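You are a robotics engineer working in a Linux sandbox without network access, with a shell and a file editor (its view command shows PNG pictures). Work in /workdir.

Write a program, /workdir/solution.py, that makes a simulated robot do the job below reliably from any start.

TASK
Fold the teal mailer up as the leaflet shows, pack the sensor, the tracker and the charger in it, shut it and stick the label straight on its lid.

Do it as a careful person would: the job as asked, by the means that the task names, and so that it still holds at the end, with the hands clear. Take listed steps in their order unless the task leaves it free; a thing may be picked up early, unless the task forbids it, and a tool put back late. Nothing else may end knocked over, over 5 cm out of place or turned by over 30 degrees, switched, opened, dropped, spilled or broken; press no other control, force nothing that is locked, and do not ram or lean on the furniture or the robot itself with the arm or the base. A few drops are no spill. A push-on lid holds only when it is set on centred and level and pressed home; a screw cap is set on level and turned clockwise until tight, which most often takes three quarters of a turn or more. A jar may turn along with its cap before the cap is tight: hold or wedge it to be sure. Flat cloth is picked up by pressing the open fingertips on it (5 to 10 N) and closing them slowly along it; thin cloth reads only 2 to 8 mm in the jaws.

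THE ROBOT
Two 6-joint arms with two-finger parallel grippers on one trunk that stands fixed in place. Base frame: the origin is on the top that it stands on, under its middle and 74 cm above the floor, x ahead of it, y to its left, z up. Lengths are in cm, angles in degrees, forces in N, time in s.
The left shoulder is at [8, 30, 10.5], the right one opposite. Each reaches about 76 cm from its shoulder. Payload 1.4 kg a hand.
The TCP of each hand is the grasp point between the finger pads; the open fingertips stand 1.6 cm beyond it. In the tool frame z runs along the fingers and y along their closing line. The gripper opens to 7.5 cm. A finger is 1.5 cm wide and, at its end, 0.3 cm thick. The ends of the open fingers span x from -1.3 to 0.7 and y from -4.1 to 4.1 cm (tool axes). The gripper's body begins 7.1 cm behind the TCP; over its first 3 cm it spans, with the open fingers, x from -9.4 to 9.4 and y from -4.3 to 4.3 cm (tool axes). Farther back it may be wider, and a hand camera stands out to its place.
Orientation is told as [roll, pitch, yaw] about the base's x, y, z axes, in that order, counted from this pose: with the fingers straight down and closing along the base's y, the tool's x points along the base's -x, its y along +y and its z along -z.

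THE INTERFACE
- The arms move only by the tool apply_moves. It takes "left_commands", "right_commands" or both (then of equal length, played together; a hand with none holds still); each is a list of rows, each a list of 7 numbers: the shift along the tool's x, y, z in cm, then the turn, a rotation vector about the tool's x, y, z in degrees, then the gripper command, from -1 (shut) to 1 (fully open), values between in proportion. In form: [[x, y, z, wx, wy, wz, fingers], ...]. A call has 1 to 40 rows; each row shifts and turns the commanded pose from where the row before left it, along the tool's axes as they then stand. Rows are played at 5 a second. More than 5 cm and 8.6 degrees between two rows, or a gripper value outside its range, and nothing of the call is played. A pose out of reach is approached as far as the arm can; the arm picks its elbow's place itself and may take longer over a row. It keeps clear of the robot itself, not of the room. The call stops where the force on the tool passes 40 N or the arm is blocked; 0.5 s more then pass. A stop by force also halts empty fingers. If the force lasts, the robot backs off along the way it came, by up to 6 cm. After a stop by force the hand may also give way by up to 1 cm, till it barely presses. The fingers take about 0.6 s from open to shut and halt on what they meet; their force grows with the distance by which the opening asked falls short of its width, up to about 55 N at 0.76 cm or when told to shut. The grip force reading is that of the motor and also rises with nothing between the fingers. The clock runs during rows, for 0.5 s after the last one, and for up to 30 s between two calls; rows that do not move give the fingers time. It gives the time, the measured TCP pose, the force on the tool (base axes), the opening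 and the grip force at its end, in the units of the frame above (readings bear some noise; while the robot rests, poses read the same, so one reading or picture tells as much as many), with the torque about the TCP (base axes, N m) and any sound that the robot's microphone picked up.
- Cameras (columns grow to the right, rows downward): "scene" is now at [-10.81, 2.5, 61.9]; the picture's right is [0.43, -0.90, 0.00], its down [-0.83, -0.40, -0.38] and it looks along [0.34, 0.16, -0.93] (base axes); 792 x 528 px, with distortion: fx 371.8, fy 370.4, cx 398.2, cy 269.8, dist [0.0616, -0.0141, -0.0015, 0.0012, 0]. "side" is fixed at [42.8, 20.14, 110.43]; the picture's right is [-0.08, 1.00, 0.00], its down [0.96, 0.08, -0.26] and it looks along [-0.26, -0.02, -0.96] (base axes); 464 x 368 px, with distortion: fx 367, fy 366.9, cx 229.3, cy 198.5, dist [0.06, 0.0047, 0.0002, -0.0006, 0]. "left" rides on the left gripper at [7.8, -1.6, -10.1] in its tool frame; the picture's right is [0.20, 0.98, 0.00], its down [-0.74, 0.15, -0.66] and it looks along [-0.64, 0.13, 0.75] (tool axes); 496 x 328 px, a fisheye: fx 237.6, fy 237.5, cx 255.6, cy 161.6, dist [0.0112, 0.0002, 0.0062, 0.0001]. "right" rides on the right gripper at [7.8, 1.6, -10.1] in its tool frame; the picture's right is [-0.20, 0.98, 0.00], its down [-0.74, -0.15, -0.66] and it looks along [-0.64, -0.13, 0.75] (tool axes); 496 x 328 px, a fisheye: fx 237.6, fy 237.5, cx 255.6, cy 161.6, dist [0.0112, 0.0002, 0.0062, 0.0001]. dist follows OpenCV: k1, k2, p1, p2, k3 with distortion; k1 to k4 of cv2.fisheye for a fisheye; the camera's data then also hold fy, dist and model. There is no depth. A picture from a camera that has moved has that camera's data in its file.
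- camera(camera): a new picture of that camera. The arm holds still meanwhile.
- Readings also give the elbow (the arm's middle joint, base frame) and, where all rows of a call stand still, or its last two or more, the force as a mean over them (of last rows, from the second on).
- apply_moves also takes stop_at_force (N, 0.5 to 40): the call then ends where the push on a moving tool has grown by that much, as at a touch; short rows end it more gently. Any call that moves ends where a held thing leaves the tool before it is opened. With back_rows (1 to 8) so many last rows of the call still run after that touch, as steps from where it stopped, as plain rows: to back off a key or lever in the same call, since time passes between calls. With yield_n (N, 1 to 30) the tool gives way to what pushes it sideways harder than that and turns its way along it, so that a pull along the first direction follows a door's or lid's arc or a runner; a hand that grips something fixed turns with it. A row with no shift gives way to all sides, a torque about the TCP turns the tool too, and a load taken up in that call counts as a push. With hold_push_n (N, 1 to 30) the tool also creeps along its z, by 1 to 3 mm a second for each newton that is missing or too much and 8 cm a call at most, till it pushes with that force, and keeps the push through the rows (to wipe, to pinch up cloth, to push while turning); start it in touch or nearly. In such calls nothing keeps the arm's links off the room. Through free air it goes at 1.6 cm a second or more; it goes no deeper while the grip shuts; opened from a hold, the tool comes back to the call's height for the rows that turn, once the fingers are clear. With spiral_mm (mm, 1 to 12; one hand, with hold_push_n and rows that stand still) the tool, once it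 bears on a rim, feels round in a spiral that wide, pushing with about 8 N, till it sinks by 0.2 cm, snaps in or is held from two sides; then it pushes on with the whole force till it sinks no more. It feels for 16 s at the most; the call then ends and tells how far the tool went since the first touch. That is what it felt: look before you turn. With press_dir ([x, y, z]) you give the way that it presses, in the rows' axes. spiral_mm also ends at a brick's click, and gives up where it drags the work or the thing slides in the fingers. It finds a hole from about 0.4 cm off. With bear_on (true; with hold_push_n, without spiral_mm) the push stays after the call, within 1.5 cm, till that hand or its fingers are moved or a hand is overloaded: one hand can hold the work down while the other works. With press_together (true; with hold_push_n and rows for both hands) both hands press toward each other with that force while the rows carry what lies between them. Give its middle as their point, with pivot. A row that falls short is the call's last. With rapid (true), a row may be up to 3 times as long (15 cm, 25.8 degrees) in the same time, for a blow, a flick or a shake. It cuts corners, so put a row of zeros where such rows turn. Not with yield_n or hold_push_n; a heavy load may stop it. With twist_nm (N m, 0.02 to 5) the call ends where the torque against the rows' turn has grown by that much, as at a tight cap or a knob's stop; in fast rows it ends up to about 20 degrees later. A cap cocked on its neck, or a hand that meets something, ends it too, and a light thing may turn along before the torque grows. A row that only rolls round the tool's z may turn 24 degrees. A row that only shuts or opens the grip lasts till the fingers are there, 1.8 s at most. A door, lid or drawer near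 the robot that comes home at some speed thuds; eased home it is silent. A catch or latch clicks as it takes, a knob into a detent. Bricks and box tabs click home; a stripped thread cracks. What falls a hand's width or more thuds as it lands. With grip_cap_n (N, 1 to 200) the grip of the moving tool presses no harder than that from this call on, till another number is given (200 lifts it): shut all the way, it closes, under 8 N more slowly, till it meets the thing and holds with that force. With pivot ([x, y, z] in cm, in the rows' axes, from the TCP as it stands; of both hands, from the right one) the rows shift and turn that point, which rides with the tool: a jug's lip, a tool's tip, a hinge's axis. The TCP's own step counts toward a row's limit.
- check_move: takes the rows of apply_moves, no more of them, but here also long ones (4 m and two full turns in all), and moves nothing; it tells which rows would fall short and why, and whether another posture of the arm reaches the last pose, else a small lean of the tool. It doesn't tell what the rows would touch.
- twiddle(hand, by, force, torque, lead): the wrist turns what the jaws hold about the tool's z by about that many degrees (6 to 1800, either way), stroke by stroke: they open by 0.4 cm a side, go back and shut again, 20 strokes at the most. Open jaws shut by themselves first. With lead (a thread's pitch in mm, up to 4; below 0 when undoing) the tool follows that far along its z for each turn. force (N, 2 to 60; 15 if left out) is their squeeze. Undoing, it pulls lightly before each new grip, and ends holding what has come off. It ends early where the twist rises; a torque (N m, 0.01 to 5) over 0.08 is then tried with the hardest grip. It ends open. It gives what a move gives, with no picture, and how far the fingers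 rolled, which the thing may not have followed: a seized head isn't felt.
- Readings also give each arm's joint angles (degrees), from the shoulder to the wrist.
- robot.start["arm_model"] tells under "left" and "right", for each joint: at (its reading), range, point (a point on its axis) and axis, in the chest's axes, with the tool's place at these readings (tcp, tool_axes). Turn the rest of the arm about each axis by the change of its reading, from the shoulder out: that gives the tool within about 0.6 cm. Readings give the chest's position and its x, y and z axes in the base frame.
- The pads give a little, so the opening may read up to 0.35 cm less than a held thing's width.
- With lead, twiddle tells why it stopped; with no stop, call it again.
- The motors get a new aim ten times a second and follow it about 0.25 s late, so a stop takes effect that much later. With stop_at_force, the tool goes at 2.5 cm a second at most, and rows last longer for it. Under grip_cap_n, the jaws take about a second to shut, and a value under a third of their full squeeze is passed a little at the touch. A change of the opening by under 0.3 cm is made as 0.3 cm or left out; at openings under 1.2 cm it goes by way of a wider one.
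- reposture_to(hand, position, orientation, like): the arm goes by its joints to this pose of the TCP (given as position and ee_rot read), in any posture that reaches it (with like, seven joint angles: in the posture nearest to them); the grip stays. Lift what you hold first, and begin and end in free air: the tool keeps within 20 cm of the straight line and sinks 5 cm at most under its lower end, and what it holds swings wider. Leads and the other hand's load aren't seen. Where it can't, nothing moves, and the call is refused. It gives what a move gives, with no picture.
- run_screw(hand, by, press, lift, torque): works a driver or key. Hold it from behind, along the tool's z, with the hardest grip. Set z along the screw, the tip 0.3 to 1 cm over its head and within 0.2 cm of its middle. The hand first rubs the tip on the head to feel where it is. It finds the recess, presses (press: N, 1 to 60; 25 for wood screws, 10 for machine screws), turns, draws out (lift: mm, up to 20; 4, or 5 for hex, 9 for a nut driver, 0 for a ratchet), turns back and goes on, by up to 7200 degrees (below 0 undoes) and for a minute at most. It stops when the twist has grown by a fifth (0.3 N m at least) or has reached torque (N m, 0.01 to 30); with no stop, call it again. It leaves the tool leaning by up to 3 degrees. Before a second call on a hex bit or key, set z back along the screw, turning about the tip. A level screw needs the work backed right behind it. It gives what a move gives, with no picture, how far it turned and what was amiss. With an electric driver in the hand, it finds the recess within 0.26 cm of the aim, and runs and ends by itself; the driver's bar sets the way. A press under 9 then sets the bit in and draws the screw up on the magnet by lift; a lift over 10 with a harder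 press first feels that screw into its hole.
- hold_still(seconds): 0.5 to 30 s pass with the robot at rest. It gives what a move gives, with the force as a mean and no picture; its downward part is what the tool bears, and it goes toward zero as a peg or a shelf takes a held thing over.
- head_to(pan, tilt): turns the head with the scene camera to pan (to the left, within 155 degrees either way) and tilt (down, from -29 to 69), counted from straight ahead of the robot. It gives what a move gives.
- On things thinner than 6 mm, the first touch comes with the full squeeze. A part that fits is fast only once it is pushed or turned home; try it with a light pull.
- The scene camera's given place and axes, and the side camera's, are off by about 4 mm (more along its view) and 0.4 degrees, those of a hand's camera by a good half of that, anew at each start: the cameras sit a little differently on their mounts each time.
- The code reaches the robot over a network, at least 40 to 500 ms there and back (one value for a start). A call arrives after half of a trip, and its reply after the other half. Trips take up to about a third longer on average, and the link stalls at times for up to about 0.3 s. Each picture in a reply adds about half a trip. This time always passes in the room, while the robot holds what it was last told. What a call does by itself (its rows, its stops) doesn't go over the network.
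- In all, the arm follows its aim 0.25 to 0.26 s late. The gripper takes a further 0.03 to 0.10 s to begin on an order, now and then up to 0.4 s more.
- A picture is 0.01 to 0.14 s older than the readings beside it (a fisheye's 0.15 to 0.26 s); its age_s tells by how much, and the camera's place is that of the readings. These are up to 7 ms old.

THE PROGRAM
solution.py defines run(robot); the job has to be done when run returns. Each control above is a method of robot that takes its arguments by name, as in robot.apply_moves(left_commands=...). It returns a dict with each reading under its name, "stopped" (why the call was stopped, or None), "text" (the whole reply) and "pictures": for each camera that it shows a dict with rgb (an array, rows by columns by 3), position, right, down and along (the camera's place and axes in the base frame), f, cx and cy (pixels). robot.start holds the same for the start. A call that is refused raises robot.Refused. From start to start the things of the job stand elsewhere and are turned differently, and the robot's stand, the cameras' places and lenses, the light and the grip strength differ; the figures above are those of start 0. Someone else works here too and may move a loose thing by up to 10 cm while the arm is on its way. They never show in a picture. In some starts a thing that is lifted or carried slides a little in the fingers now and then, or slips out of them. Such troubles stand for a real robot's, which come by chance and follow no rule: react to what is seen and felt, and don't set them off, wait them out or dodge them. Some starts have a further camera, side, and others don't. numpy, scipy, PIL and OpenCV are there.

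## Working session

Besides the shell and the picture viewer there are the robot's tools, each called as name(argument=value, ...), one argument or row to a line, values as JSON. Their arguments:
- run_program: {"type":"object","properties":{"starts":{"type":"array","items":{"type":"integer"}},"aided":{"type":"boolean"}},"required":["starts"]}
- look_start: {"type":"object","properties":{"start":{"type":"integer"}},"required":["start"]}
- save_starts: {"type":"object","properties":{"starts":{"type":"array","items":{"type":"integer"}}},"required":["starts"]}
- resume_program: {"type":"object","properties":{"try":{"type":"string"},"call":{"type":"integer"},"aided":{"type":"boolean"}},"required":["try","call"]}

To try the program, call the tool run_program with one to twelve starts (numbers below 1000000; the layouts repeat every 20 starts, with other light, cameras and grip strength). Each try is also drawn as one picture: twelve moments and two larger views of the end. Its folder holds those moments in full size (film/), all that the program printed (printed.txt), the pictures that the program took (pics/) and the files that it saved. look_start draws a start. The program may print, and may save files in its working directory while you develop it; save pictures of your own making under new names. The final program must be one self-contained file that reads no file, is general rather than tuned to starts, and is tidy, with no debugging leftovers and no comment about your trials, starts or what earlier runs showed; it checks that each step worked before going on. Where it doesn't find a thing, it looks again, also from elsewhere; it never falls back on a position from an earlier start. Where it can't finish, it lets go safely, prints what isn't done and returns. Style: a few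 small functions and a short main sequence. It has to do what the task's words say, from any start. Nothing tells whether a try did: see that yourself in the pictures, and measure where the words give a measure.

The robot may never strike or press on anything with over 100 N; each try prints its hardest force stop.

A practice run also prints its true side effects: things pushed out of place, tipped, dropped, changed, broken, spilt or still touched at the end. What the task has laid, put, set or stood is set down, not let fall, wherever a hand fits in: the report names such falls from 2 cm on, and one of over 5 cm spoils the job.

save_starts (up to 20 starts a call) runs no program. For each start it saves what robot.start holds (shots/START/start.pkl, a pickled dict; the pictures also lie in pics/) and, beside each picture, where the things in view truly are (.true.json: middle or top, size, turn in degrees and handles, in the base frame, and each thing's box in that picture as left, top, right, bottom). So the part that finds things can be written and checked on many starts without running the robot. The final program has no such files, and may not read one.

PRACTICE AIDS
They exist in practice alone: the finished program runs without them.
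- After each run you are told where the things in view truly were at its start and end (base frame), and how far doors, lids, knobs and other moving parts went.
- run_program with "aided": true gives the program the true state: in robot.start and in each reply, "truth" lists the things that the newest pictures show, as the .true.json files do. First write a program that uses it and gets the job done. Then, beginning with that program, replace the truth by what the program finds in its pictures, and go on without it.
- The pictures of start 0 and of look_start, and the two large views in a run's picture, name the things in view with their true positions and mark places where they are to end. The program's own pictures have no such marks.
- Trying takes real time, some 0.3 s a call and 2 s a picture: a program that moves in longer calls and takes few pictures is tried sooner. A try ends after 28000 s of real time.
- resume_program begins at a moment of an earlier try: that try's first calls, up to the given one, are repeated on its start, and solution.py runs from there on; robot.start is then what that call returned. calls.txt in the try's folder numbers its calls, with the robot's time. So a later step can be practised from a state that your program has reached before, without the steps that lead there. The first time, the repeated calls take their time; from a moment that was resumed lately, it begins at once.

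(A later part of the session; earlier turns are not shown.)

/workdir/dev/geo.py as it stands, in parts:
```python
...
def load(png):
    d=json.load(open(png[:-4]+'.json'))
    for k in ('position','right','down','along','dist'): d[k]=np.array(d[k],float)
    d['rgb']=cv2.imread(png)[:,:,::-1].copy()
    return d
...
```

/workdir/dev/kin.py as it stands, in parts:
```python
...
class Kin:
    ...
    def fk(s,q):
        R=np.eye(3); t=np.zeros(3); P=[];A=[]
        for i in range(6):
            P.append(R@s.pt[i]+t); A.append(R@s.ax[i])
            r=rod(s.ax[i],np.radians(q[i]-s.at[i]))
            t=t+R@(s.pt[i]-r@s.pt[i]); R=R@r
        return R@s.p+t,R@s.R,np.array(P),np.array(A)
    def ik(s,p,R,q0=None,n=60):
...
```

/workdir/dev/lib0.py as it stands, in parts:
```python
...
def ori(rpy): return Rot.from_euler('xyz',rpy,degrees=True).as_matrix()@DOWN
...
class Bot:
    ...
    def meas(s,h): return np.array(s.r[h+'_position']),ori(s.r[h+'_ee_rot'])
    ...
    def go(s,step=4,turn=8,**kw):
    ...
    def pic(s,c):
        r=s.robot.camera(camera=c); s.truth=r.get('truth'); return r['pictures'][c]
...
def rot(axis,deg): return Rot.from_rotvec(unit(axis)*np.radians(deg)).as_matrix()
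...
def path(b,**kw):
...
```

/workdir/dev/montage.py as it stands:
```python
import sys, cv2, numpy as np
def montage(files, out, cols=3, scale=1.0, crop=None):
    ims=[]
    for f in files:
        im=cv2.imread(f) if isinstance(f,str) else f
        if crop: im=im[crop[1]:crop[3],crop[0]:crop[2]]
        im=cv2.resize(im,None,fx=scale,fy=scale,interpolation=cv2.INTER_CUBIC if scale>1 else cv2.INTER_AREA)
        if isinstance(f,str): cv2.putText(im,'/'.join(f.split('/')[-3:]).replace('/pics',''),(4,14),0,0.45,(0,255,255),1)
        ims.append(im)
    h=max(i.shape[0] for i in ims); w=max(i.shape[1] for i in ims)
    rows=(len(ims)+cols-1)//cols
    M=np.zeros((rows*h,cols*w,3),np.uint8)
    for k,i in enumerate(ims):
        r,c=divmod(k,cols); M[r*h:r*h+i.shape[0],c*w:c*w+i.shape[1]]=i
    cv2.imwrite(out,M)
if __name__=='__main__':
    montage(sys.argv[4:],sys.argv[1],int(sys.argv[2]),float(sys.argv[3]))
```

run_program(
  starts=[11],
  aided=true,
)

```text
start 11: the program ran to its end; ended at 103 s after 92 calls; force stops 0; side effects: kit mailer is still touched; picture: runs/007_start11/film.png
truly, at the start (base frame, cm): teal mailer middle [25.8, 9.1, 0.2], turned 92.0 degrees; sensor middle [24.7, -21.1, 0.9], turned 88.0 degrees; teal mailer inside top [25.4, 9.1, 0.3], turned 92.0 degrees; tracker middle [13.4, -19.8, 0.9], turned 118.0 degrees; charger middle [1.3, -14.4, 0.9], turned 87.0 degrees; label middle [13.2, 53.2, 7.5], turned 119.0 degrees; teal mailer right front ear middle [34.1, 21.3, 0.2], turned to -0.0 degrees (shut 90.0, open 0.0); teal mailer right inner wall middle [25.3, 29.0, 0.2], turned to 0.0 degrees (shut 90.0, open 0.0); teal mailer right wall top middle [25.4, 25.6, 0.2], turned to 0.0 degrees (shut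 90.0, open 0.0); teal mailer right outer wall middle [25.5, 22.1, 0.2], turned to -0.0 degrees (shut 90.0, open 0.0); teal mailer front wall middle [34.6, 9.3, 0.2], turned to -0.0 degrees (shut 90.0, open 0.0); teal mailer left inner wall middle [26.4, -10.8, 0.2], turned to 0.0 degrees (shut 90.0, open 0.0); teal mailer right back ear middle [16.8, 20.8, 0.2], turned to 0.0 degrees (shut 90.0, open 0.0); teal mailer left wall top middle [26.3, -7.4, 0.2], turned to 0.0 degrees (shut 90.0, open 0.0); teal mailer left front ear middle [34.8, -2.6, 0.2], turned to -0.0 degrees (shut 90.0, open 0.0); teal mailer left outer wall middle [26.2, -3.9, 0.2], turned to -0.0 degrees (shut 90.0, open 0.0)
truly, at the end (base frame, cm): teal mailer middle [19.4, 7.3, 0.2], turned 127.0 degrees; sensor middle [24.7, -21.1, 0.9], turned 88.0 degrees; teal mailer inside top [19.1, 7.0, 0.3], turned 127.0 degrees; tracker middle [13.4, -19.8, 0.9], turned 118.0 degrees; charger middle [2.5, -19.1, 0.9], turned 96.0 degrees; label middle [13.2, 53.2, 7.5], turned 119.0 degrees; teal mailer front wall middle [26.1, 12.3, 1.8], turned to 32.2 degrees (shut 90.0, open 0.0); teal mailer left front ear middle [33.2, 2.6, 1.8], turned to 0.1 degrees (shut 90.0, open 0.0); teal mailer left outer wall middle [27.2, -3.1, 0.2], turned to 0.1 degrees (shut 90.0, open 0.0); teal mailer left wall top middle [29.3, -5.9, 0.2], turned to -0.1 degrees (shut 90.0, open 0.0); teal mailer back wall middle [12.4, 2.0, 0.2], turned to -0.0 degrees (shut 90.0, open 0.0); teal mailer left back ear middle [19.7, -7.5, 0.2], turned to 0.3 degrees (shut 90.0, open 0.0); teal mailer right front ear middle [18.8, 21.8, 1.8], turned to 0.1 degrees (shut 90.0, open 0.0); teal mailer left inner wall middle [31.4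, -8.6, 0.2], turned to -0.0 degrees (shut 90.0, open 0.0); teal mailer right outer wall middle [11.6, 17.7, 0.2], turned to 0.0 degrees (shut 90.0, open 0.0); teal mailer right back ear middle [5.3, 11.7, 0.2], turned to 0.4 degrees (shut 90.0, open 0.0)
truly, parts that move: teal mailer right front ear turns from 90 (shut) to 0 (open) degrees: -0 at the start, -0 to 0.1 on the way, 0.1 at the end; teal mailer right inner wall turns from 90 (shut) to 0 (open) degrees: 0 at the start, 0 to 0 on the way, 0 at the end; teal mailer right wall top turns from 90 (shut) to 0 (open) degrees: 0 at the start, -0.1 to 0 on the way, -0 at the end; teal mailer right outer wall turns from 90 (shut) to 0 (open) degrees: -0 at the start, -0 to 0.4 on the way, 0 at the end; teal mailer front wall turns from 90 (shut) to 0 (open) degrees: -0 at the start, -0 to 84.6 on the way, 32.2 at the end; teal mailer left inner wall turns from 90 (shut) to 0 (open) degrees: 0 at the start, 0 to 0 on the way, -0 at the end; teal mailer right back ear turns from 90 (shut) to 0 (open) degrees: 0 at the start, 0 to 0.4 on the way, 0.4 at the end; teal mailer left wall top turns from 90 (shut) to 0 (open) degrees: 0 at the start, -0.1 to 0 on the way, -0.1 at the end
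8 -0.7   0.52] F [9.0, 2.7, -1.3] 
   T {'box': ([26.1, 9.8, 0.2], 93.0, 0), 'front wall': 2.7}
13.3 l goal [37.37 14.74  1.04] err [ 0.6  -0.   -0.49] [-0.2 -1.9 -0.2] off [-1.71 -0.75  1.55] F [7.0, 2.9, -3.4] 
   T {'box': ([26.0, 9.9, 0.2], 93.0, 0), 'front wall': 4.7}
15.6 l goal [37.05 14.73  2.16] err [ 0.28  0.36 -0.34] [ 1.  -0.7 -0.3] off [-2.08 -0.82  2.  ] F [1.2, 3.1, -5.0] 
   T {'box': ([25.7, 10.0, 0.2], 95.0, 0), 'front wall': 15.6}
17.8 l goal [36.52 14.72  3.15] err [ 0.51  0.49 -0.94] [ 1.1  0.4 -0.3] off [-1.86 -1.02  2.12] F [3.7, 3.3, -5.1] 
   T {'box': ([25.6, 10.0, 0.2], 95.0, 0), 'front wall': 19.1}
20.0 l goal [35.82 14.69  3.98] err [ 0.38  0.5  -0.14] [ 0.3  0.6 -0.2] off [-1.8  -1.19  2.08] F [11.8, 3.7, -1.0] 
   T {'box': ([25.5, 10.0, 0.2], 96.0, 0), 'front wall': 35.4}
22.4 l goal [34.99 14.66  4.61] err [ 0.57  0.46 -0.02] [-0.4 -0.6  0.5] off [-1.99 -1.51  1.67] F [11.2, 6.3, -0.1] 
   T {'box': ([25.5, 10.0, 0.2], 96.0, 0), 'front wall': 44.5}
24.5 l goal [34.07 14.63  5.02] err [ 0.97  0.38 -0.03] [-0.5 -1.5  0.6] off [-2.29 -1.55  1.17] F [5.0, 7.3, 2.2] 
   T {'box': ([25.5, 10.0, 0.2], 96.0, 0), 'front wall': 50.8}
28.7 l goal [36.37 14.71  1.54] err [ 0.24 -0.5   0.16] [-0.9 -0.1 -0.1] off [-2.1   0.03 -0.63] F [1.7, -0.5, 2.6] 
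   T {'box': ([25.3, 10.0, 0.2], 96.0, 0), 'front wall': 26.6}
35.9 l goal [31.78 14.55  5.64] err [-0.01  0.34  0.01] [ 1.3 -0.2  0.2] off [-1.28 -1.03  1.39] F [7.7, 4.2, -1.4] 
   T {'box': ([24.5, 10.4, 0.2], 102.0, 0), 'front wall': 71.7}
42.1 l goal [36.37 14.71  1.54] err [ 0.2  -0.19  0.29] [-0.6 -0.2  0. ] off [ 0.72  0.24 -0.45] F [-4.1, -0.3, 1.9] 
   T {'box': ([24.6, 10.4, 0.2], 102.0, 0), 'front wall': 36.7}
51.5 l goal [29.48 14.47  5.02] err [ 0.38  0.07 -0.26] [ 0.2 -1.2  0. ] off [-3.04 -0.1   0.64] F [10.8, 2.9, 1.2] 
   T {'box': ([23.8, 10.4, 0.2], 105.0, 0), 'front wall': 84.2}
59.7 l goal [36.37 14.71  1.54] err [ 0.08 -0.1   0.06] [-0.6  0.3  0.2] off [ 0.56  0.1  -0.49] F [-5.1, 0.5, 1.4] 
   T {'box': ([23.1, 10.4, 0.2], 108.0, 0), 'front wall': 44.2}
71.1 l goal [27.79 14.41  3.34] err [ 2.47  0.29 -1.56] [ 1.3 -3.2 -0.6] off [-5.   -0.2  -0.01] F [13.9, 7.6, 7.4] 
   T {'box': ([20.5, 8.0, 0.2], 118.0, 0), 'front wall': 6.3}
81.8 l goal [36.37 14.71  1.54] err [0.28 0.13 0.11] [ 0.1 -0.6  0.1] off [ 0.79  0.37 -0.5 ] F [-4.4, -0.6, 0.6] 
   T {'box': ([19.4, 7.2, 0.2], 127.0, 0), 'front wall': 32.2}
   T {'box': ([19.4, 7.3, 0.2], 127.0, 0), 'front wall': 32.2}
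```

```bash
cd /workdir; head -24 runs/007_start11/printed.txt | cut -c1-200
```

```text
4.5 l cmd [40.12 14.84  4.89] err [-0.    0.7  -0.22] [2.2 0.1 1.6] F [-7.6, 0.0, -0.8] w 0.0 
4.5 r cmd [25.67  6.16  6.29] err [-0.24 -0.93  0.19] [-1.1  0.9 -2.1] F [-1.3, -2.8, -0.2] w 0.0 
5.3 r cmd [25.67  6.16  3.29] err [ 0.02 -0.43  0.69] [-0.7  0.2 -1.4] F [0.9, -0.5, 1.7] w 0.0 
6.1 r cmd [25.67  6.16  1.29] err [ 0.18 -0.01  1.25] [ 0.3 -0.4 -1.3] F [0.0, 0.9, 3.4] w 0.0 
6.9 r cmd [25.67  6.16  0.09] err [0.5  0.56 2.37] [ 2.  -1.4 -1.3] F [-0.2, 0.2, 5.0] w 0.0 
9.1 l goal [39.62 14.82 -0.11] err [-0.    0.12 -0.02] [ 0.4  0.1 -0.2] off [-0.1  -0.45 -0.54] F [-2.2, 0.4, 1.2] 
11.1 l goal [37.62 14.75 -0.11] err [ 0.66  0.09 -0.79] [-0.3 -1.9 -0.3] off [-0.68 -0.7   0.52] F [9.0, 2.7, -1.3] 
   T {'box': ([26.1, 9.8, 0.2], 93.0, 0), 'front wall': 2.7}
13.3 l goal [37.37 14.74  1.04] err [ 0.6  -0.   -0.49] [-0.2 -1.9 -0.2] off [-1.71 -0.75  1.55] F [7.0, 2.9, -3.4] 
   T {'box': ([26.0, 9.9, 0.2], 93.0, 0), 'front wall': 4.7}
15.6 l goal [37.05 14.73  2.16] err [ 0.28  0.36 -0.34] [ 1.  -0.7 -0.3] off [-2.08 -0.82  2.  ] F [1.2, 3.1, -5.0] 
   T {'box': ([25.7, 10.0, 0.2], 95.0, 0), 'front wall': 15.6}
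17.8 l goal [36.52 14.72  3.15] err [ 0.51  0.49 -0.94] [ 1.1  0.4 -0.3] off [-1.86 -1.02  2.12] F [3.7, 3.3, -5.1] 
   T {'box': ([25.6, 10.0, 0.2], 95.0, 0), 'front wall': 19.1}
20.0 l goal [35.82 14.69  3.98] err [ 0.38  0.5  -0.14] [ 0.3  0.6 -0.2] off [-1.8  -1.19  2.08] F [11.8, 3.7, -1.0] 
   T {'box': ([25.5, 10.0, 0.2], 96.0, 0), 'front wall': 35.4}
22.4 l goal [34.99 14.66  4.61] err [ 0.57  0.46 -0.02] [-0.4 -0.6  0.5] off [-1.99 -1.51  1.67] F [11.2, 6.3, -0.1] 
   T {'box': ([25.5, 10.0, 0.2], 96.0, 0), 'front wall': 44.5}
24.5 l goal [34.07 14.63  5.02] err [ 0.97  0.38 -0.03] [-0.5 -1.5  0.6] off [-2.29 -1.55  1.17] F [5.0, 7.3, 2.2] 
   T {'box': ([25.5, 10.0, 0.2], 96.0, 0), 'front wall': 50.8}
28.7 l goal [36.37 14.71  1.54] err [ 0.24 -0.5   0.16] [-0.9 -0.1 -0.1] off [-2.1   0.03 -0.63] F [1.7, -0.5, 2.6] 
   T {'box': ([25.3, 10.0, 0.2], 96.0, 0), 'front wall': 26.6}
35.9 l goal [31.78 14.55  5.64] err [-0.01  0.34  0.01] [ 1.3 -0.2  0.2] off [-1.28 -1.03  1.39] F [7.7, 4.2, -1.4] 
   T {'box': ([24.5, 10.4, 0.2], 102.0, 0), 'front wall': 71.7}
```

```bash
cd /workdir
cat > dev/exp.py <<'E'
def run(robot):
    b=Bot(robot); L=[]; P=[]
    robot.head_to(pan=0,tilt=69)
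    rng=np.random.default_rng(1)
    def log(tag):
        for h in ('left','right'):
            L.append((tag,h,b.r['clock'],b.cmd[h],{k[len(h)+1:]:v for k,v in b.r.items() if k.startswith(h+'_')},b.r['stopped'],[k for k in b.r if 'reach' in k and k.startswith(h)]))
    b.show=lambda h:None
    def still(n): 
        b.r=robot.apply_moves(left_commands=[[0]*6+[b.g['left']]]*n,right_commands=[[0]*6+[b.g['right']]]*n)
    for i in range(8):
        T={}
        for h,s in (('left',-1),('right',1)):
            p=np.array([25,9-s*11,9.])+rng.uniform(-1,1,3)*[4,2,3]
            R=rot([0,1,0],rng.uniform(-15,15))@ori([0,-rng.uniform(5,35),s*rng.uniform(70,105)])
            T[h]=(p,R,-1)
        b.go(**T); log('move'); still(3); log('still')
        P.append({h:(b.pic(h),b.r[h+'_joint angles'],b.meas(h)) for h in T})
    b.go(left=([27,19,5],ori([0,-20,-90]),1),right=([26,0,5],ori([0,-20,90]),1)); log('move')
    for z in (3,2,1,0,-1,-2,-1,0,1,2,3,4):
        b.go(left=([27,19,z],ori([0,-20,-90]),1),right=([26,0,z],ori([0,-20,90]),1)); log('press'); still(3); log('pressstill')
        if z in (2,-2): P.append({h:(b.pic(h),b.r[h+'_joint angles'],b.meas(h)) for h in T})
    pickle.dump((L,P,robot.start['arm_model'],b.pic('scene')),open('log.pkl','wb'))
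E
cat dev/lib0.py dev/exp.py > solution.py
```

```text
(no output)
```

run_program(
  starts=[11,14],
  aided=true,
)

```text
start 11: the program ran to its end; ended at 52 s after 65 calls; force stops 0; side effects: none; picture: runs/008_start11/film.png
truly, at the start (base frame, cm): teal mailer middle [25.8, 9.1, 0.2], turned 92.0 degrees; sensor middle [24.7, -21.1, 0.9], turned 88.0 degrees; teal mailer inside top [25.4, 9.1, 0.3], turned 92.0 degrees; tracker middle [13.4, -19.8, 0.9], turned 118.0 degrees; charger middle [1.3, -14.4, 0.9], turned 87.0 degrees; label middle [13.2, 53.2, 7.5], turned 119.0 degrees; teal mailer right front ear middle [34.1, 21.3, 0.2], turned to -0.0 degrees (shut 90.0, open 0.0); teal mailer right inner wall middle [25.3, 29.0, 0.2], turned to 0.0 degrees (shut 90.0, open 0.0); teal mailer right wall top middle [25.4, 25.6, 0.2], turned to 0.0 degrees (shut 90.0, open 0.0); teal mailer right outer wall middle [25.5, 22.1, 0.2], turned to -0.0 degrees (shut 90.0, open 0.0); teal mailer front wall middle [34.6, 9.3, 0.2], turned to -0.0 degrees (shut 90.0, open 0.0); teal mailer left inner wall middle [26.4, -10.8, 0.2], turned to 0.0 degrees (shut 90.0, open 0.0); teal mailer right back ear middle [16.8, 20.8, 0.2], turned to 0.0 degrees (shut 90.0, open 0.0); teal mailer left wall top middle [26.3, -7.4, 0.2], turned to 0.0 degrees (shut 90.0, open 0.0); teal mailer left front ear middle [34.8, -2.6, 0.2], turned to -0.0 degrees (shut 90.0, open 0.0); teal mailer left outer wall middle [26.2, -3.9, 0.2], turned to -0.0 degrees (shut 90.0, open 0.0)
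truly, at the end (base frame, cm): teal mailer middle [25.8, 9.1, 0.2], turned 91.0 degrees; sensor middle [24.7, -21.1, 0.9], turned 88.0 degrees; teal mailer inside top [25.4, 9.1, 0.3], turned 91.0 degrees; tracker middle [13.4, -19.8, 0.9], turned 118.0 degrees; charger middle [1.3, -14.4, 0.9], turned 87.0 degrees; label middle [13.2, 53.2, 7.5], turned 119.0 degrees; teal mailer left outer wall middle [26.1, -3.9, 0.2], turned to 0.0 degrees (shut 90.0, open 0.0); teal mailer right outer wall middle [25.4, 22.1, 0.2], turned to 0.0 degrees (shut 90.0, open 0.0); teal mailer left wall top middle [26.2, -7.4, 0.2], turned to -0.0 degrees (shut 90.0, open 0.0); teal mailer right wall top middle [25.3, 25.6, 0.2], turned to -0.0 degrees (shut 90.0, open 0.0); teal mailer right front ear middle [34.1, 21.3, 0.2], turned to 0.0 degrees (shut 90.0, open 0.0); teal mailer left back ear middle [17.4, -3.1, 0.2], turned to 0.0 degrees (shut 90.0, open 0.0); teal mailer left front ear middle [34.7, -2.7, 0.2], turned to 0.0 degrees (shut 90.0, open 0.0); teal mailer left inner wall middle [26.3, -10.8, 0.2], turned to -0.0 degrees (shut 90.0, open 0.0); teal mailer right back ear middle [16.8, 20.9, 0.2], turned to 0.0 degrees (shut 90.0, open 0.0); teal mailer right inner wall middle [25.3, 29.0, 0.2], turned to -0.0 degrees (shut 90.0, open 0.0)
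truly, parts that move: teal mailer right front ear turns from 90 (shut) to 0 (open) degrees: -0 at the start, -0 to -0 on the way, 0 at the end; teal mailer right inner wall turns from 90 (shut) to 0 (open) degrees: 0 at the start, 0 to 0 on the way, -0 at the end; teal mailer right wall top turns from 90 (shut) to 0 (open) degrees: 0 at the start, 0 to 0 on the way, -0 at the end; teal mailer right outer wall turns from 90 (shut) to 0 (open) degrees: -0 at the start, -0 to -0 on the way, 0 at the end; teal mailer front wall turns from 90 (shut) to 0 (open) degrees: -0 at the start, -0 to -0 on the way, -0 at the end; teal mailer left inner wall turns from 90 (shut) to 0 (open) degrees: 0 at the start, 0 to 0 on the way, -0 at the end; teal mailer right back ear turns from 90 (shut) to 0 (open) degrees: 0 at the start, 0 to 0 on the way, 0 at the end; teal mailer left wall top turns from 90 (shut) to 0 (open) degrees: 0 at the start, 0 to 0 on the way, -0 at the end

start 14: the program ran to its end; ended at 51 s after 65 calls; force stops 1, the hardest at 41 N; side effects: none; picture: runs/008_start14/film.png
truly, at the start (base frame, cm): teal mailer middle [23.5, 13.0, 0.2], turned 101.0 degrees; sensor middle [26.9, -18.1, 0.9], turned 127.0 degrees; teal mailer inside top [23.1, 12.9, 0.3], turned 101.0 degrees; tracker middle [17.2, -13.2, 0.9], turned 103.0 degrees; charger middle [7.6, -14.6, 0.9], turned 119.0 degrees; label middle [3.7, 45.2, 7.5], turned 58.0 degrees; teal mailer right front ear middle [29.7, 26.4, 0.2], turned to -0.0 degrees (shut 90.0, open 0.0); teal mailer front wall middle [32.1, 14.7, 0.2], turned to 0.0 degrees (shut 90.0, open 0.0); teal mailer right outer wall middle [21.0, 25.8, 0.2], turned to -0.0 degrees (shut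 90.0, open 0.0); teal mailer right wall top middle [20.3, 29.2, 0.2], turned to 0.0 degrees (shut 90.0, open 0.0); teal mailer right inner wall middle [19.7, 32.6, 0.2], turned to 0.0 degrees (shut 90.0, open 0.0); teal mailer left inner wall middle [27.2, -6.5, 0.2], turned to 0.0 degrees (shut 90.0, open 0.0); teal mailer left front ear middle [34.2, 2.9, 0.2], turned to -0.0 degrees (shut 90.0, open 0.0); teal mailer right back ear middle [12.7, 23.1, 0.2], turned to 0.0 degrees (shut 90.0, open 0.0); teal mailer left wall top middle [26.6, -3.2, 0.2], turned to 0.0 degrees (shut 90.0, open 0.0); teal mailer back wall middle [14.8, 11.3, 0.2], turned to -0.0 degrees (shut 90.0, open 0.0)
truly, at the end (base frame, cm): teal mailer middle [23.5, 13.0, 0.2], turned 101.0 degrees; sensor middle [26.9, -18.1, 0.9], turned 127.0 degrees; teal mailer inside top [23.1, 12.9, 0.3], turned 101.0 degrees; tracker middle [17.2, -13.2, 0.9], turned 103.0 degrees; charger middle [7.6, -14.6, 0.9], turned 119.0 degrees; label middle [3.7, 45.2, 7.5], turned 58.0 degrees; teal mailer left outer wall middle [25.9, 0.2, 0.2], turned to -0.0 degrees (shut 90.0, open 0.0); teal mailer left wall top middle [26.6, -3.2, 0.2], turned to 0.9 degrees (shut 90.0, open 0.0); teal mailer left inner wall middle [27.2, -6.6, 0.2], turned to -0.0 degrees (shut 90.0, open 0.0); teal mailer front wall middle [32.1, 14.7, 0.2], turned to 0.0 degrees (shut 90.0, open 0.0); teal mailer right front ear middle [29.7, 26.4, 0.2], turned to 0.0 degrees (shut 90.0, open 0.0); teal mailer left back ear middle [17.2, -0.4, 0.2], turned to -0.0 degrees (shut 90.0, open 0.0); teal mailer right outer wall middle [21.0, 25.8, 0.2], turned to 0.0 degrees (shut 90.0, open 0.0); teal mailer left front ear middle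 [34.2, 2.9, 0.2], turned to 0.0 degrees (shut 90.0, open 0.0); teal mailer right wall top middle [20.3, 29.2, 0.2], turned to -0.0 degrees (shut 90.0, open 0.0); teal mailer back wall middle [14.8, 11.3, 0.2], turned to 0.0 degrees (shut 90.0, open 0.0)
truly, parts that move: teal mailer right front ear turns from 90 (shut) to 0 (open) degrees: -0 at the start, -0 to -0 on the way, 0 at the end; teal mailer front wall turns from 90 (shut) to 0 (open) degrees: 0 at the start, 0 to 0 on the way, 0 at the end; teal mailer right outer wall turns from 90 (shut) to 0 (open) degrees: -0 at the start, -0 to -0 on the way, 0 at the end; teal mailer right wall top turns from 90 (shut) to 0 (open) degrees: 0 at the start, 0 to 0 on the way, -0 at the end; teal mailer right inner wall turns from 90 (shut) to 0 (open) degrees: 0 at the start, 0 to 0 on the way, 0 at the end; teal mailer left inner wall turns from 90 (shut) to 0 (open) degrees: 0 at the start, 0 to 0 on the way, -0 at the end; teal mailer left front ear turns from 90 (shut) to 0 (open) degrees: -0 at the start, -0 to -0 on the way, 0 at the end; teal mailer right back ear turns from 90 (shut) to 0 (open) degrees: 0 at the start, 0 to 0 on the way, 0 at the end
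```

```bash
cd /workdir; ls runs; cat > dev/sysid.py <<'E'
import sys,glob; sys.path.insert(0,'dev')
from kin import *
np.set_printoptions(precision=2,suppress=True,linewidth=200)
for f in sorted(glob.glob('runs/00[89]*/log.pkl')):
    L,P,M,_=pickle.load(open(f,'rb'))
    for h in ('left','right'):
        k=Kin(M[h]); D=[];T=[];tags=[]
        for tag,hh,t,cmd,r,st,reach in L:
            if hh!=h or reach: continue
            q=np.array(r['joint angles'])[J]
            p,R,Pt,A=k.fk(q)
            Jm=np.vstack([np.cross(A,p-Pt).T/100,A.T])
            tau=Jm.T@np.r_[r['ft_force'],r['torque']]
            qm,_=k.ik(np.array(r['position']),ori(r['ee_rot']),q)
            qc,e=k.ik(*cmd,q)
            D.append(qc-q);T.append(tau);tags.append(tag)
            if f.count('start11') and h=='right' and 'still' in tag: print(tag,'dq',qc-q,'tau',tau,'F',r['ft_force'],'fkerr',(p-r['position']).round(2))
        D=np.array(D);T=np.array(T); m=np.array(['still' in t for t in tags])
        print(f,h,'Kp',(T[m]*D[m]).sum(0)/(D[m]**2).sum(0)*57.3,'corr',np.array([np.corrcoef(T[m][:,i],D[m][:,i])[0,1] for i in range(6)]))
E
python3 dev/sysid.py
```

```text
002_start0
003_start11
004_start11
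005_start11
006_start11
007_start11
008_start11
008_start14
runs/008_start11/log.pkl left Kp [-30.07 -78.14 -74.41  -7.04  -2.78  -4.92] corr [-0.64 -0.93 -0.99 -0.53 -0.09 -0.45]
still dq [ 0.2  -0.49  0.74 -0.79 -0.82 -0.9 ] tau [-0.53 -0.6  -1.51 -0.85  0.29 -0.08] F [3.1, 1.9, 2.0] fkerr [-0.01 -0.03 -0.02]
still dq [ 0.28  0.71 -1.2   0.84 -0.93 -1.  ] tau [-0.49  0.54  1.64  1.06  0.28  0.15] F [-1.1, -4.2, -1.9] fkerr [ 0.01 -0.03 -0.02]
still dq [-0.33  1.25 -1.66  1.03 -1.11 -0.87] tau [ 0.81  0.82  2.15  1.29 -0.22  0.27] F [-5.3, -2.6, -2.8] fkerr [ 0.01 -0.01 -0.01]
still dq [ 0.46 -1.06 -1.15 -0.82  0.77  0.9 ] tau [-0.62  1.07  0.84  0.02  0.33 -0.12] F [1.9, -1.0, -3.3] fkerr [0.   0.01 0.02]
still dq [-0.64 -0.84  0.86 -0.95 -1.03  0.85] tau [ 0.3  -0.35 -1.28 -0.81 -0.16 -0.05] F [1.2, 3.6, 1.5] fkerr [0.   0.02 0.03]
still dq [ 0.43  1.01 -1.09  0.64  0.64  0.56] tau [ 0.34  0.88  2.16  1.33 -0.04  0.09] F [-4.0, -4.9, -3.2] fkerr [-0. -0. -0.]
still dq [-0.32 -1.07  0.76 -0.75  0.96  0.82] tau [ 0.45 -0.55 -1.73 -1.14 -0.21 -0.18] F [2.0, 4.2, 1.6] fkerr [ 0.01  0.01 -0.  ]
still dq [ 0.43  0.88 -0.57  0.68  0.89 -0.76] tau [-0.23  0.42  1.21  0.74 -0.05  0.13] F [-1.4, -2.8, -1.3] fkerr [-0.   -0.01  0.02]
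pressstill dq [-0.62  1.05  0.48 -0.43 -0.96 -0.75] tau [ 0.24 -0.77 -0.85 -0.23 -0.05  0.05] F [-0.2, 1.2, 2.3] fkerr [-0.01  0.02  0.  ]
pressstill dq [-0.62  1.04  0.59 -0.53 -0.96 -0.75] tau [-0.08 -0.66 -0.71 -0.17  0.11  0.04] F [0.4, 0.6, 2.0] fkerr [-0.04  0.   -0.01]
pressstill dq [-0.42  1.75  0.97 -1.51 -0.75 -0.76] tau [ 0.23 -2.29 -1.77 -0.04 -0.22  0.11] F [-0.6, 0.4, 7.4] fkerr [ 0.02 -0.01  0.02]
pressstill dq [-0.22  2.6   1.91 -3.1  -0.05 -0.76] tau [-0.13 -4.08 -2.9   0.11 -0.36  0.12] F [-0.1, -1.1, 13.3] fkerr [-0.03  0.05 -0.03]
pressstill dq [-0.12  3.73  2.66 -4.89  0.25 -0.76] tau [-0.34 -6.24 -4.54 -0.   -0.35  0.1 ] F [0.3, -1.7, 20.0] fkerr [-0.03 -0.03 -0.03]
pressstill dq [-0.02  5.14  3.14 -6.37  0.55 -0.66] tau [-0.29 -7.54 -4.76  0.56 -0.43  0.11] F [-1.3, -4.3, 24.7] fkerr [-0.01 -0.03 -0.01]
pressstill dq [-0.02  4.13  2.16 -4.29  0.55 -0.66] tau [-0.03 -6.01 -3.7   0.48 -0.36  0.07] F [-1.7, -3.5, 19.6] fkerr [ 0.02 -0.    0.03]
pressstill dq [-0.02  3.1   1.01 -2.2   0.55 -0.56] tau [-0.1  -3.71 -2.01  0.47 -0.19  0.03] F [-1.4, -3.2, 12.1] fkerr [ 0.   -0.04 -0.04]
pressstill dq [-0.02  2.25 -0.13 -0.11  0.55 -0.56] tau [ 0.2  -1.69  0.24  1.14 -0.23  0.18] F [-3.7, -4.6, 6.3] fkerr [0.03 0.02 0.01]
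pressstill dq [-0.02  1.36 -1.33  1.77  0.44 -0.57] tau [-0.17  0.73  2.26  1.45  0.04  0.16] F [-3.1, -5.4, -0.9] fkerr [-0.01 -0.02 -0.02]
pressstill dq [-0.02  0.57 -1.33  0.97  0.45 -0.46] tau [-0.06  0.94  1.81  0.99  0.02  0.08] F [-2.0, -3.4, -2.0] fkerr [-0.05 -0.02 -0.03]
pressstill dq [ 0.08 -0.06 -1.31  0.97  0.45 -0.45] tau [ 0.2   1.16  1.74  0.77 -0.1   0.11] F [-2.2, -2.2, -3.0] fkerr [ 0.02 -0.    0.05]
runs/008_start11/log.pkl right Kp [-29.04 -70.01 -90.03   1.72  -4.01  -7.55] corr [-0.52 -0.86 -0.99  0.33 -0.22 -0.67]
runs/008_start14/log.pkl left Kp [-21.41 -17.46  -8.9   -1.1   -5.12  -5.06] corr [-0.45 -0.29 -0.04 -0.14 -0.2  -0.43]
runs/008_start14/log.pkl right Kp [-17.2  -11.54 -13.06   0.25  -0.45  -3.35] corr [-0.61 -0.14 -0.26  0.17  0.15 -0.5 ]
```

```bash
cd /workdir; python3 - <<'E'
import sys,glob; sys.path.insert(0,'dev')
from kin import *
np.set_printoptions(precision=2,suppress=True,linewidth=200)
L,P,M,_=pickle.load(open('runs/008_start14/log.pkl','rb'))
for tag,h,t,cmd,r,st,reach in L:
    if h=='right' and t>15 and t<45 or st or reach: print(tag,h,t,cmd[0],np.array(r['position'])-cmd[0],r['ft_force'],st,reach)
E
python3 dev/montage.py view/m1.png 4 0.95 $(ls runs/008_start11/pics/*{left,right}.png | grep -v 000_ | sort | tail -12)
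```

```text
move right 15.3 [22.53 -3.67 11.13] [ 0.19 -0.25 -0.43] [2.3, 3.4, 1.5] None []
still right 16.5 [22.53 -3.67 11.13] [ 0.09  0.03 -0.35] [2.2, 3.9, 2.1] None []
move right 18.2 [22.72 -1.44 10.83] [ 0.22  0.35 -0.11] [-3.3, -5.2, -2.7] None []
still right 19.4 [22.72 -1.44 10.83] [ 0.03 -0.19  0.08] [-3.2, -5.4, -2.2] None []
move right 21.1 [27.61 -0.46  9.96] [-0.85 -0.3  -0.68] [2.9, 5.0, 1.8] None []
still right 22.2 [27.61 -0.46  9.96] [-0.15  0.36 -0.39] [3.1, 5.3, 2.1] None []
move right 23.7 [26.53 -3.29  8.38] [0.2  0.48 0.3 ] [-0.4, -2.2, 0.3] None []
still right 24.9 [26.53 -3.29  8.38] [0.28 0.2  0.29] [-0.8, -2.7, -0.6] None []
move right 26.5 [26.  0.  5.] [-0.57 -0.74 -0.2 ] [-5.0, -4.7, -1.8] None []
press right 27.4 [26.  0.  3.] [-0.14  0.21  0.69] [-0.5, 0.3, 2.7] None []
pressstill right 28.6 [26.  0.  3.] [-0.05  0.31  0.7 ] [-1.6, -0.2, 2.4] None []
press right 29.4 [26.  0.  2.] [-0.1   0.27  0.87] [-1.1, 0.9, 2.6] None []
pressstill right 30.6 [26.  0.  2.] [-0.01  0.39  0.86] [-1.3, 0.3, 3.4] None []
press right 31.7 [26.  0.  1.] [0.04 0.46 1.47] [-0.3, 0.0, 6.6] None []
pressstill right 32.9 [26.  0.  1.] [0.04 0.46 1.45] [-0.8, 1.4, 8.8] None []
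press right 33.7 [26.  0.  0.] [0.01 0.46 2.38] [-1.2, -0.1, 14.1] None []
pressstill right 34.9 [26.  0.  0.] [0.02 0.46 2.37] [-2.0, 0.9, 14.3] None []
press right 35.7 [26.  0. -1.] [0.03 0.43 3.29] [-4.7, -0.6, 19.2] None []
pressstill right 36.9 [26.  0. -1.] [0.04 0.44 3.29] [-2.8, -1.7, 18.8] None []
press right 37.7 [26.  0. -2.] [0.01 0.45 4.22] [-5.2, -4.4, 24.7] None []
pressstill left 38.7 [27. 19. -2.] [0.06 0.09 4.07] [-0.4, 1.9, 8.2] stopped in row 3 (left hand): the force on the tool passed its limit at 41 N (the readings are from after the stop); the commanded pose is now the measured one []
pressstill right 38.7 [26.  0. -2.] [0.01 0.46 4.45] [-0.8, -0.5, 3.6] stopped in row 3 (left hand): the force on the tool passed its limit at 41 N (the readings are from after the stop); the commanded pose is now the measured one []
press right 39.8 [26.  0. -1.] [0.01 0.44 3.55] [-0.2, -1.4, -2.3] None []
pressstill right 41.0 [26.  0. -1.] [0.   0.42 3.57] [-1.7, -1.7, -2.6] None []
press right 41.8 [26.  0.  0.] [-0.22  0.12  3.02] [-0.7, 0.9, -3.6] None []
pressstill right 43.0 [26.  0.  0.] [-0.32 -0.03  3.03] [-0.5, -0.4, -3.5] None []
press right 43.8 [26.  0.  1.] [-0.25  0.07  2.91] [-0.4, -0.4, -3.2] None []
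```

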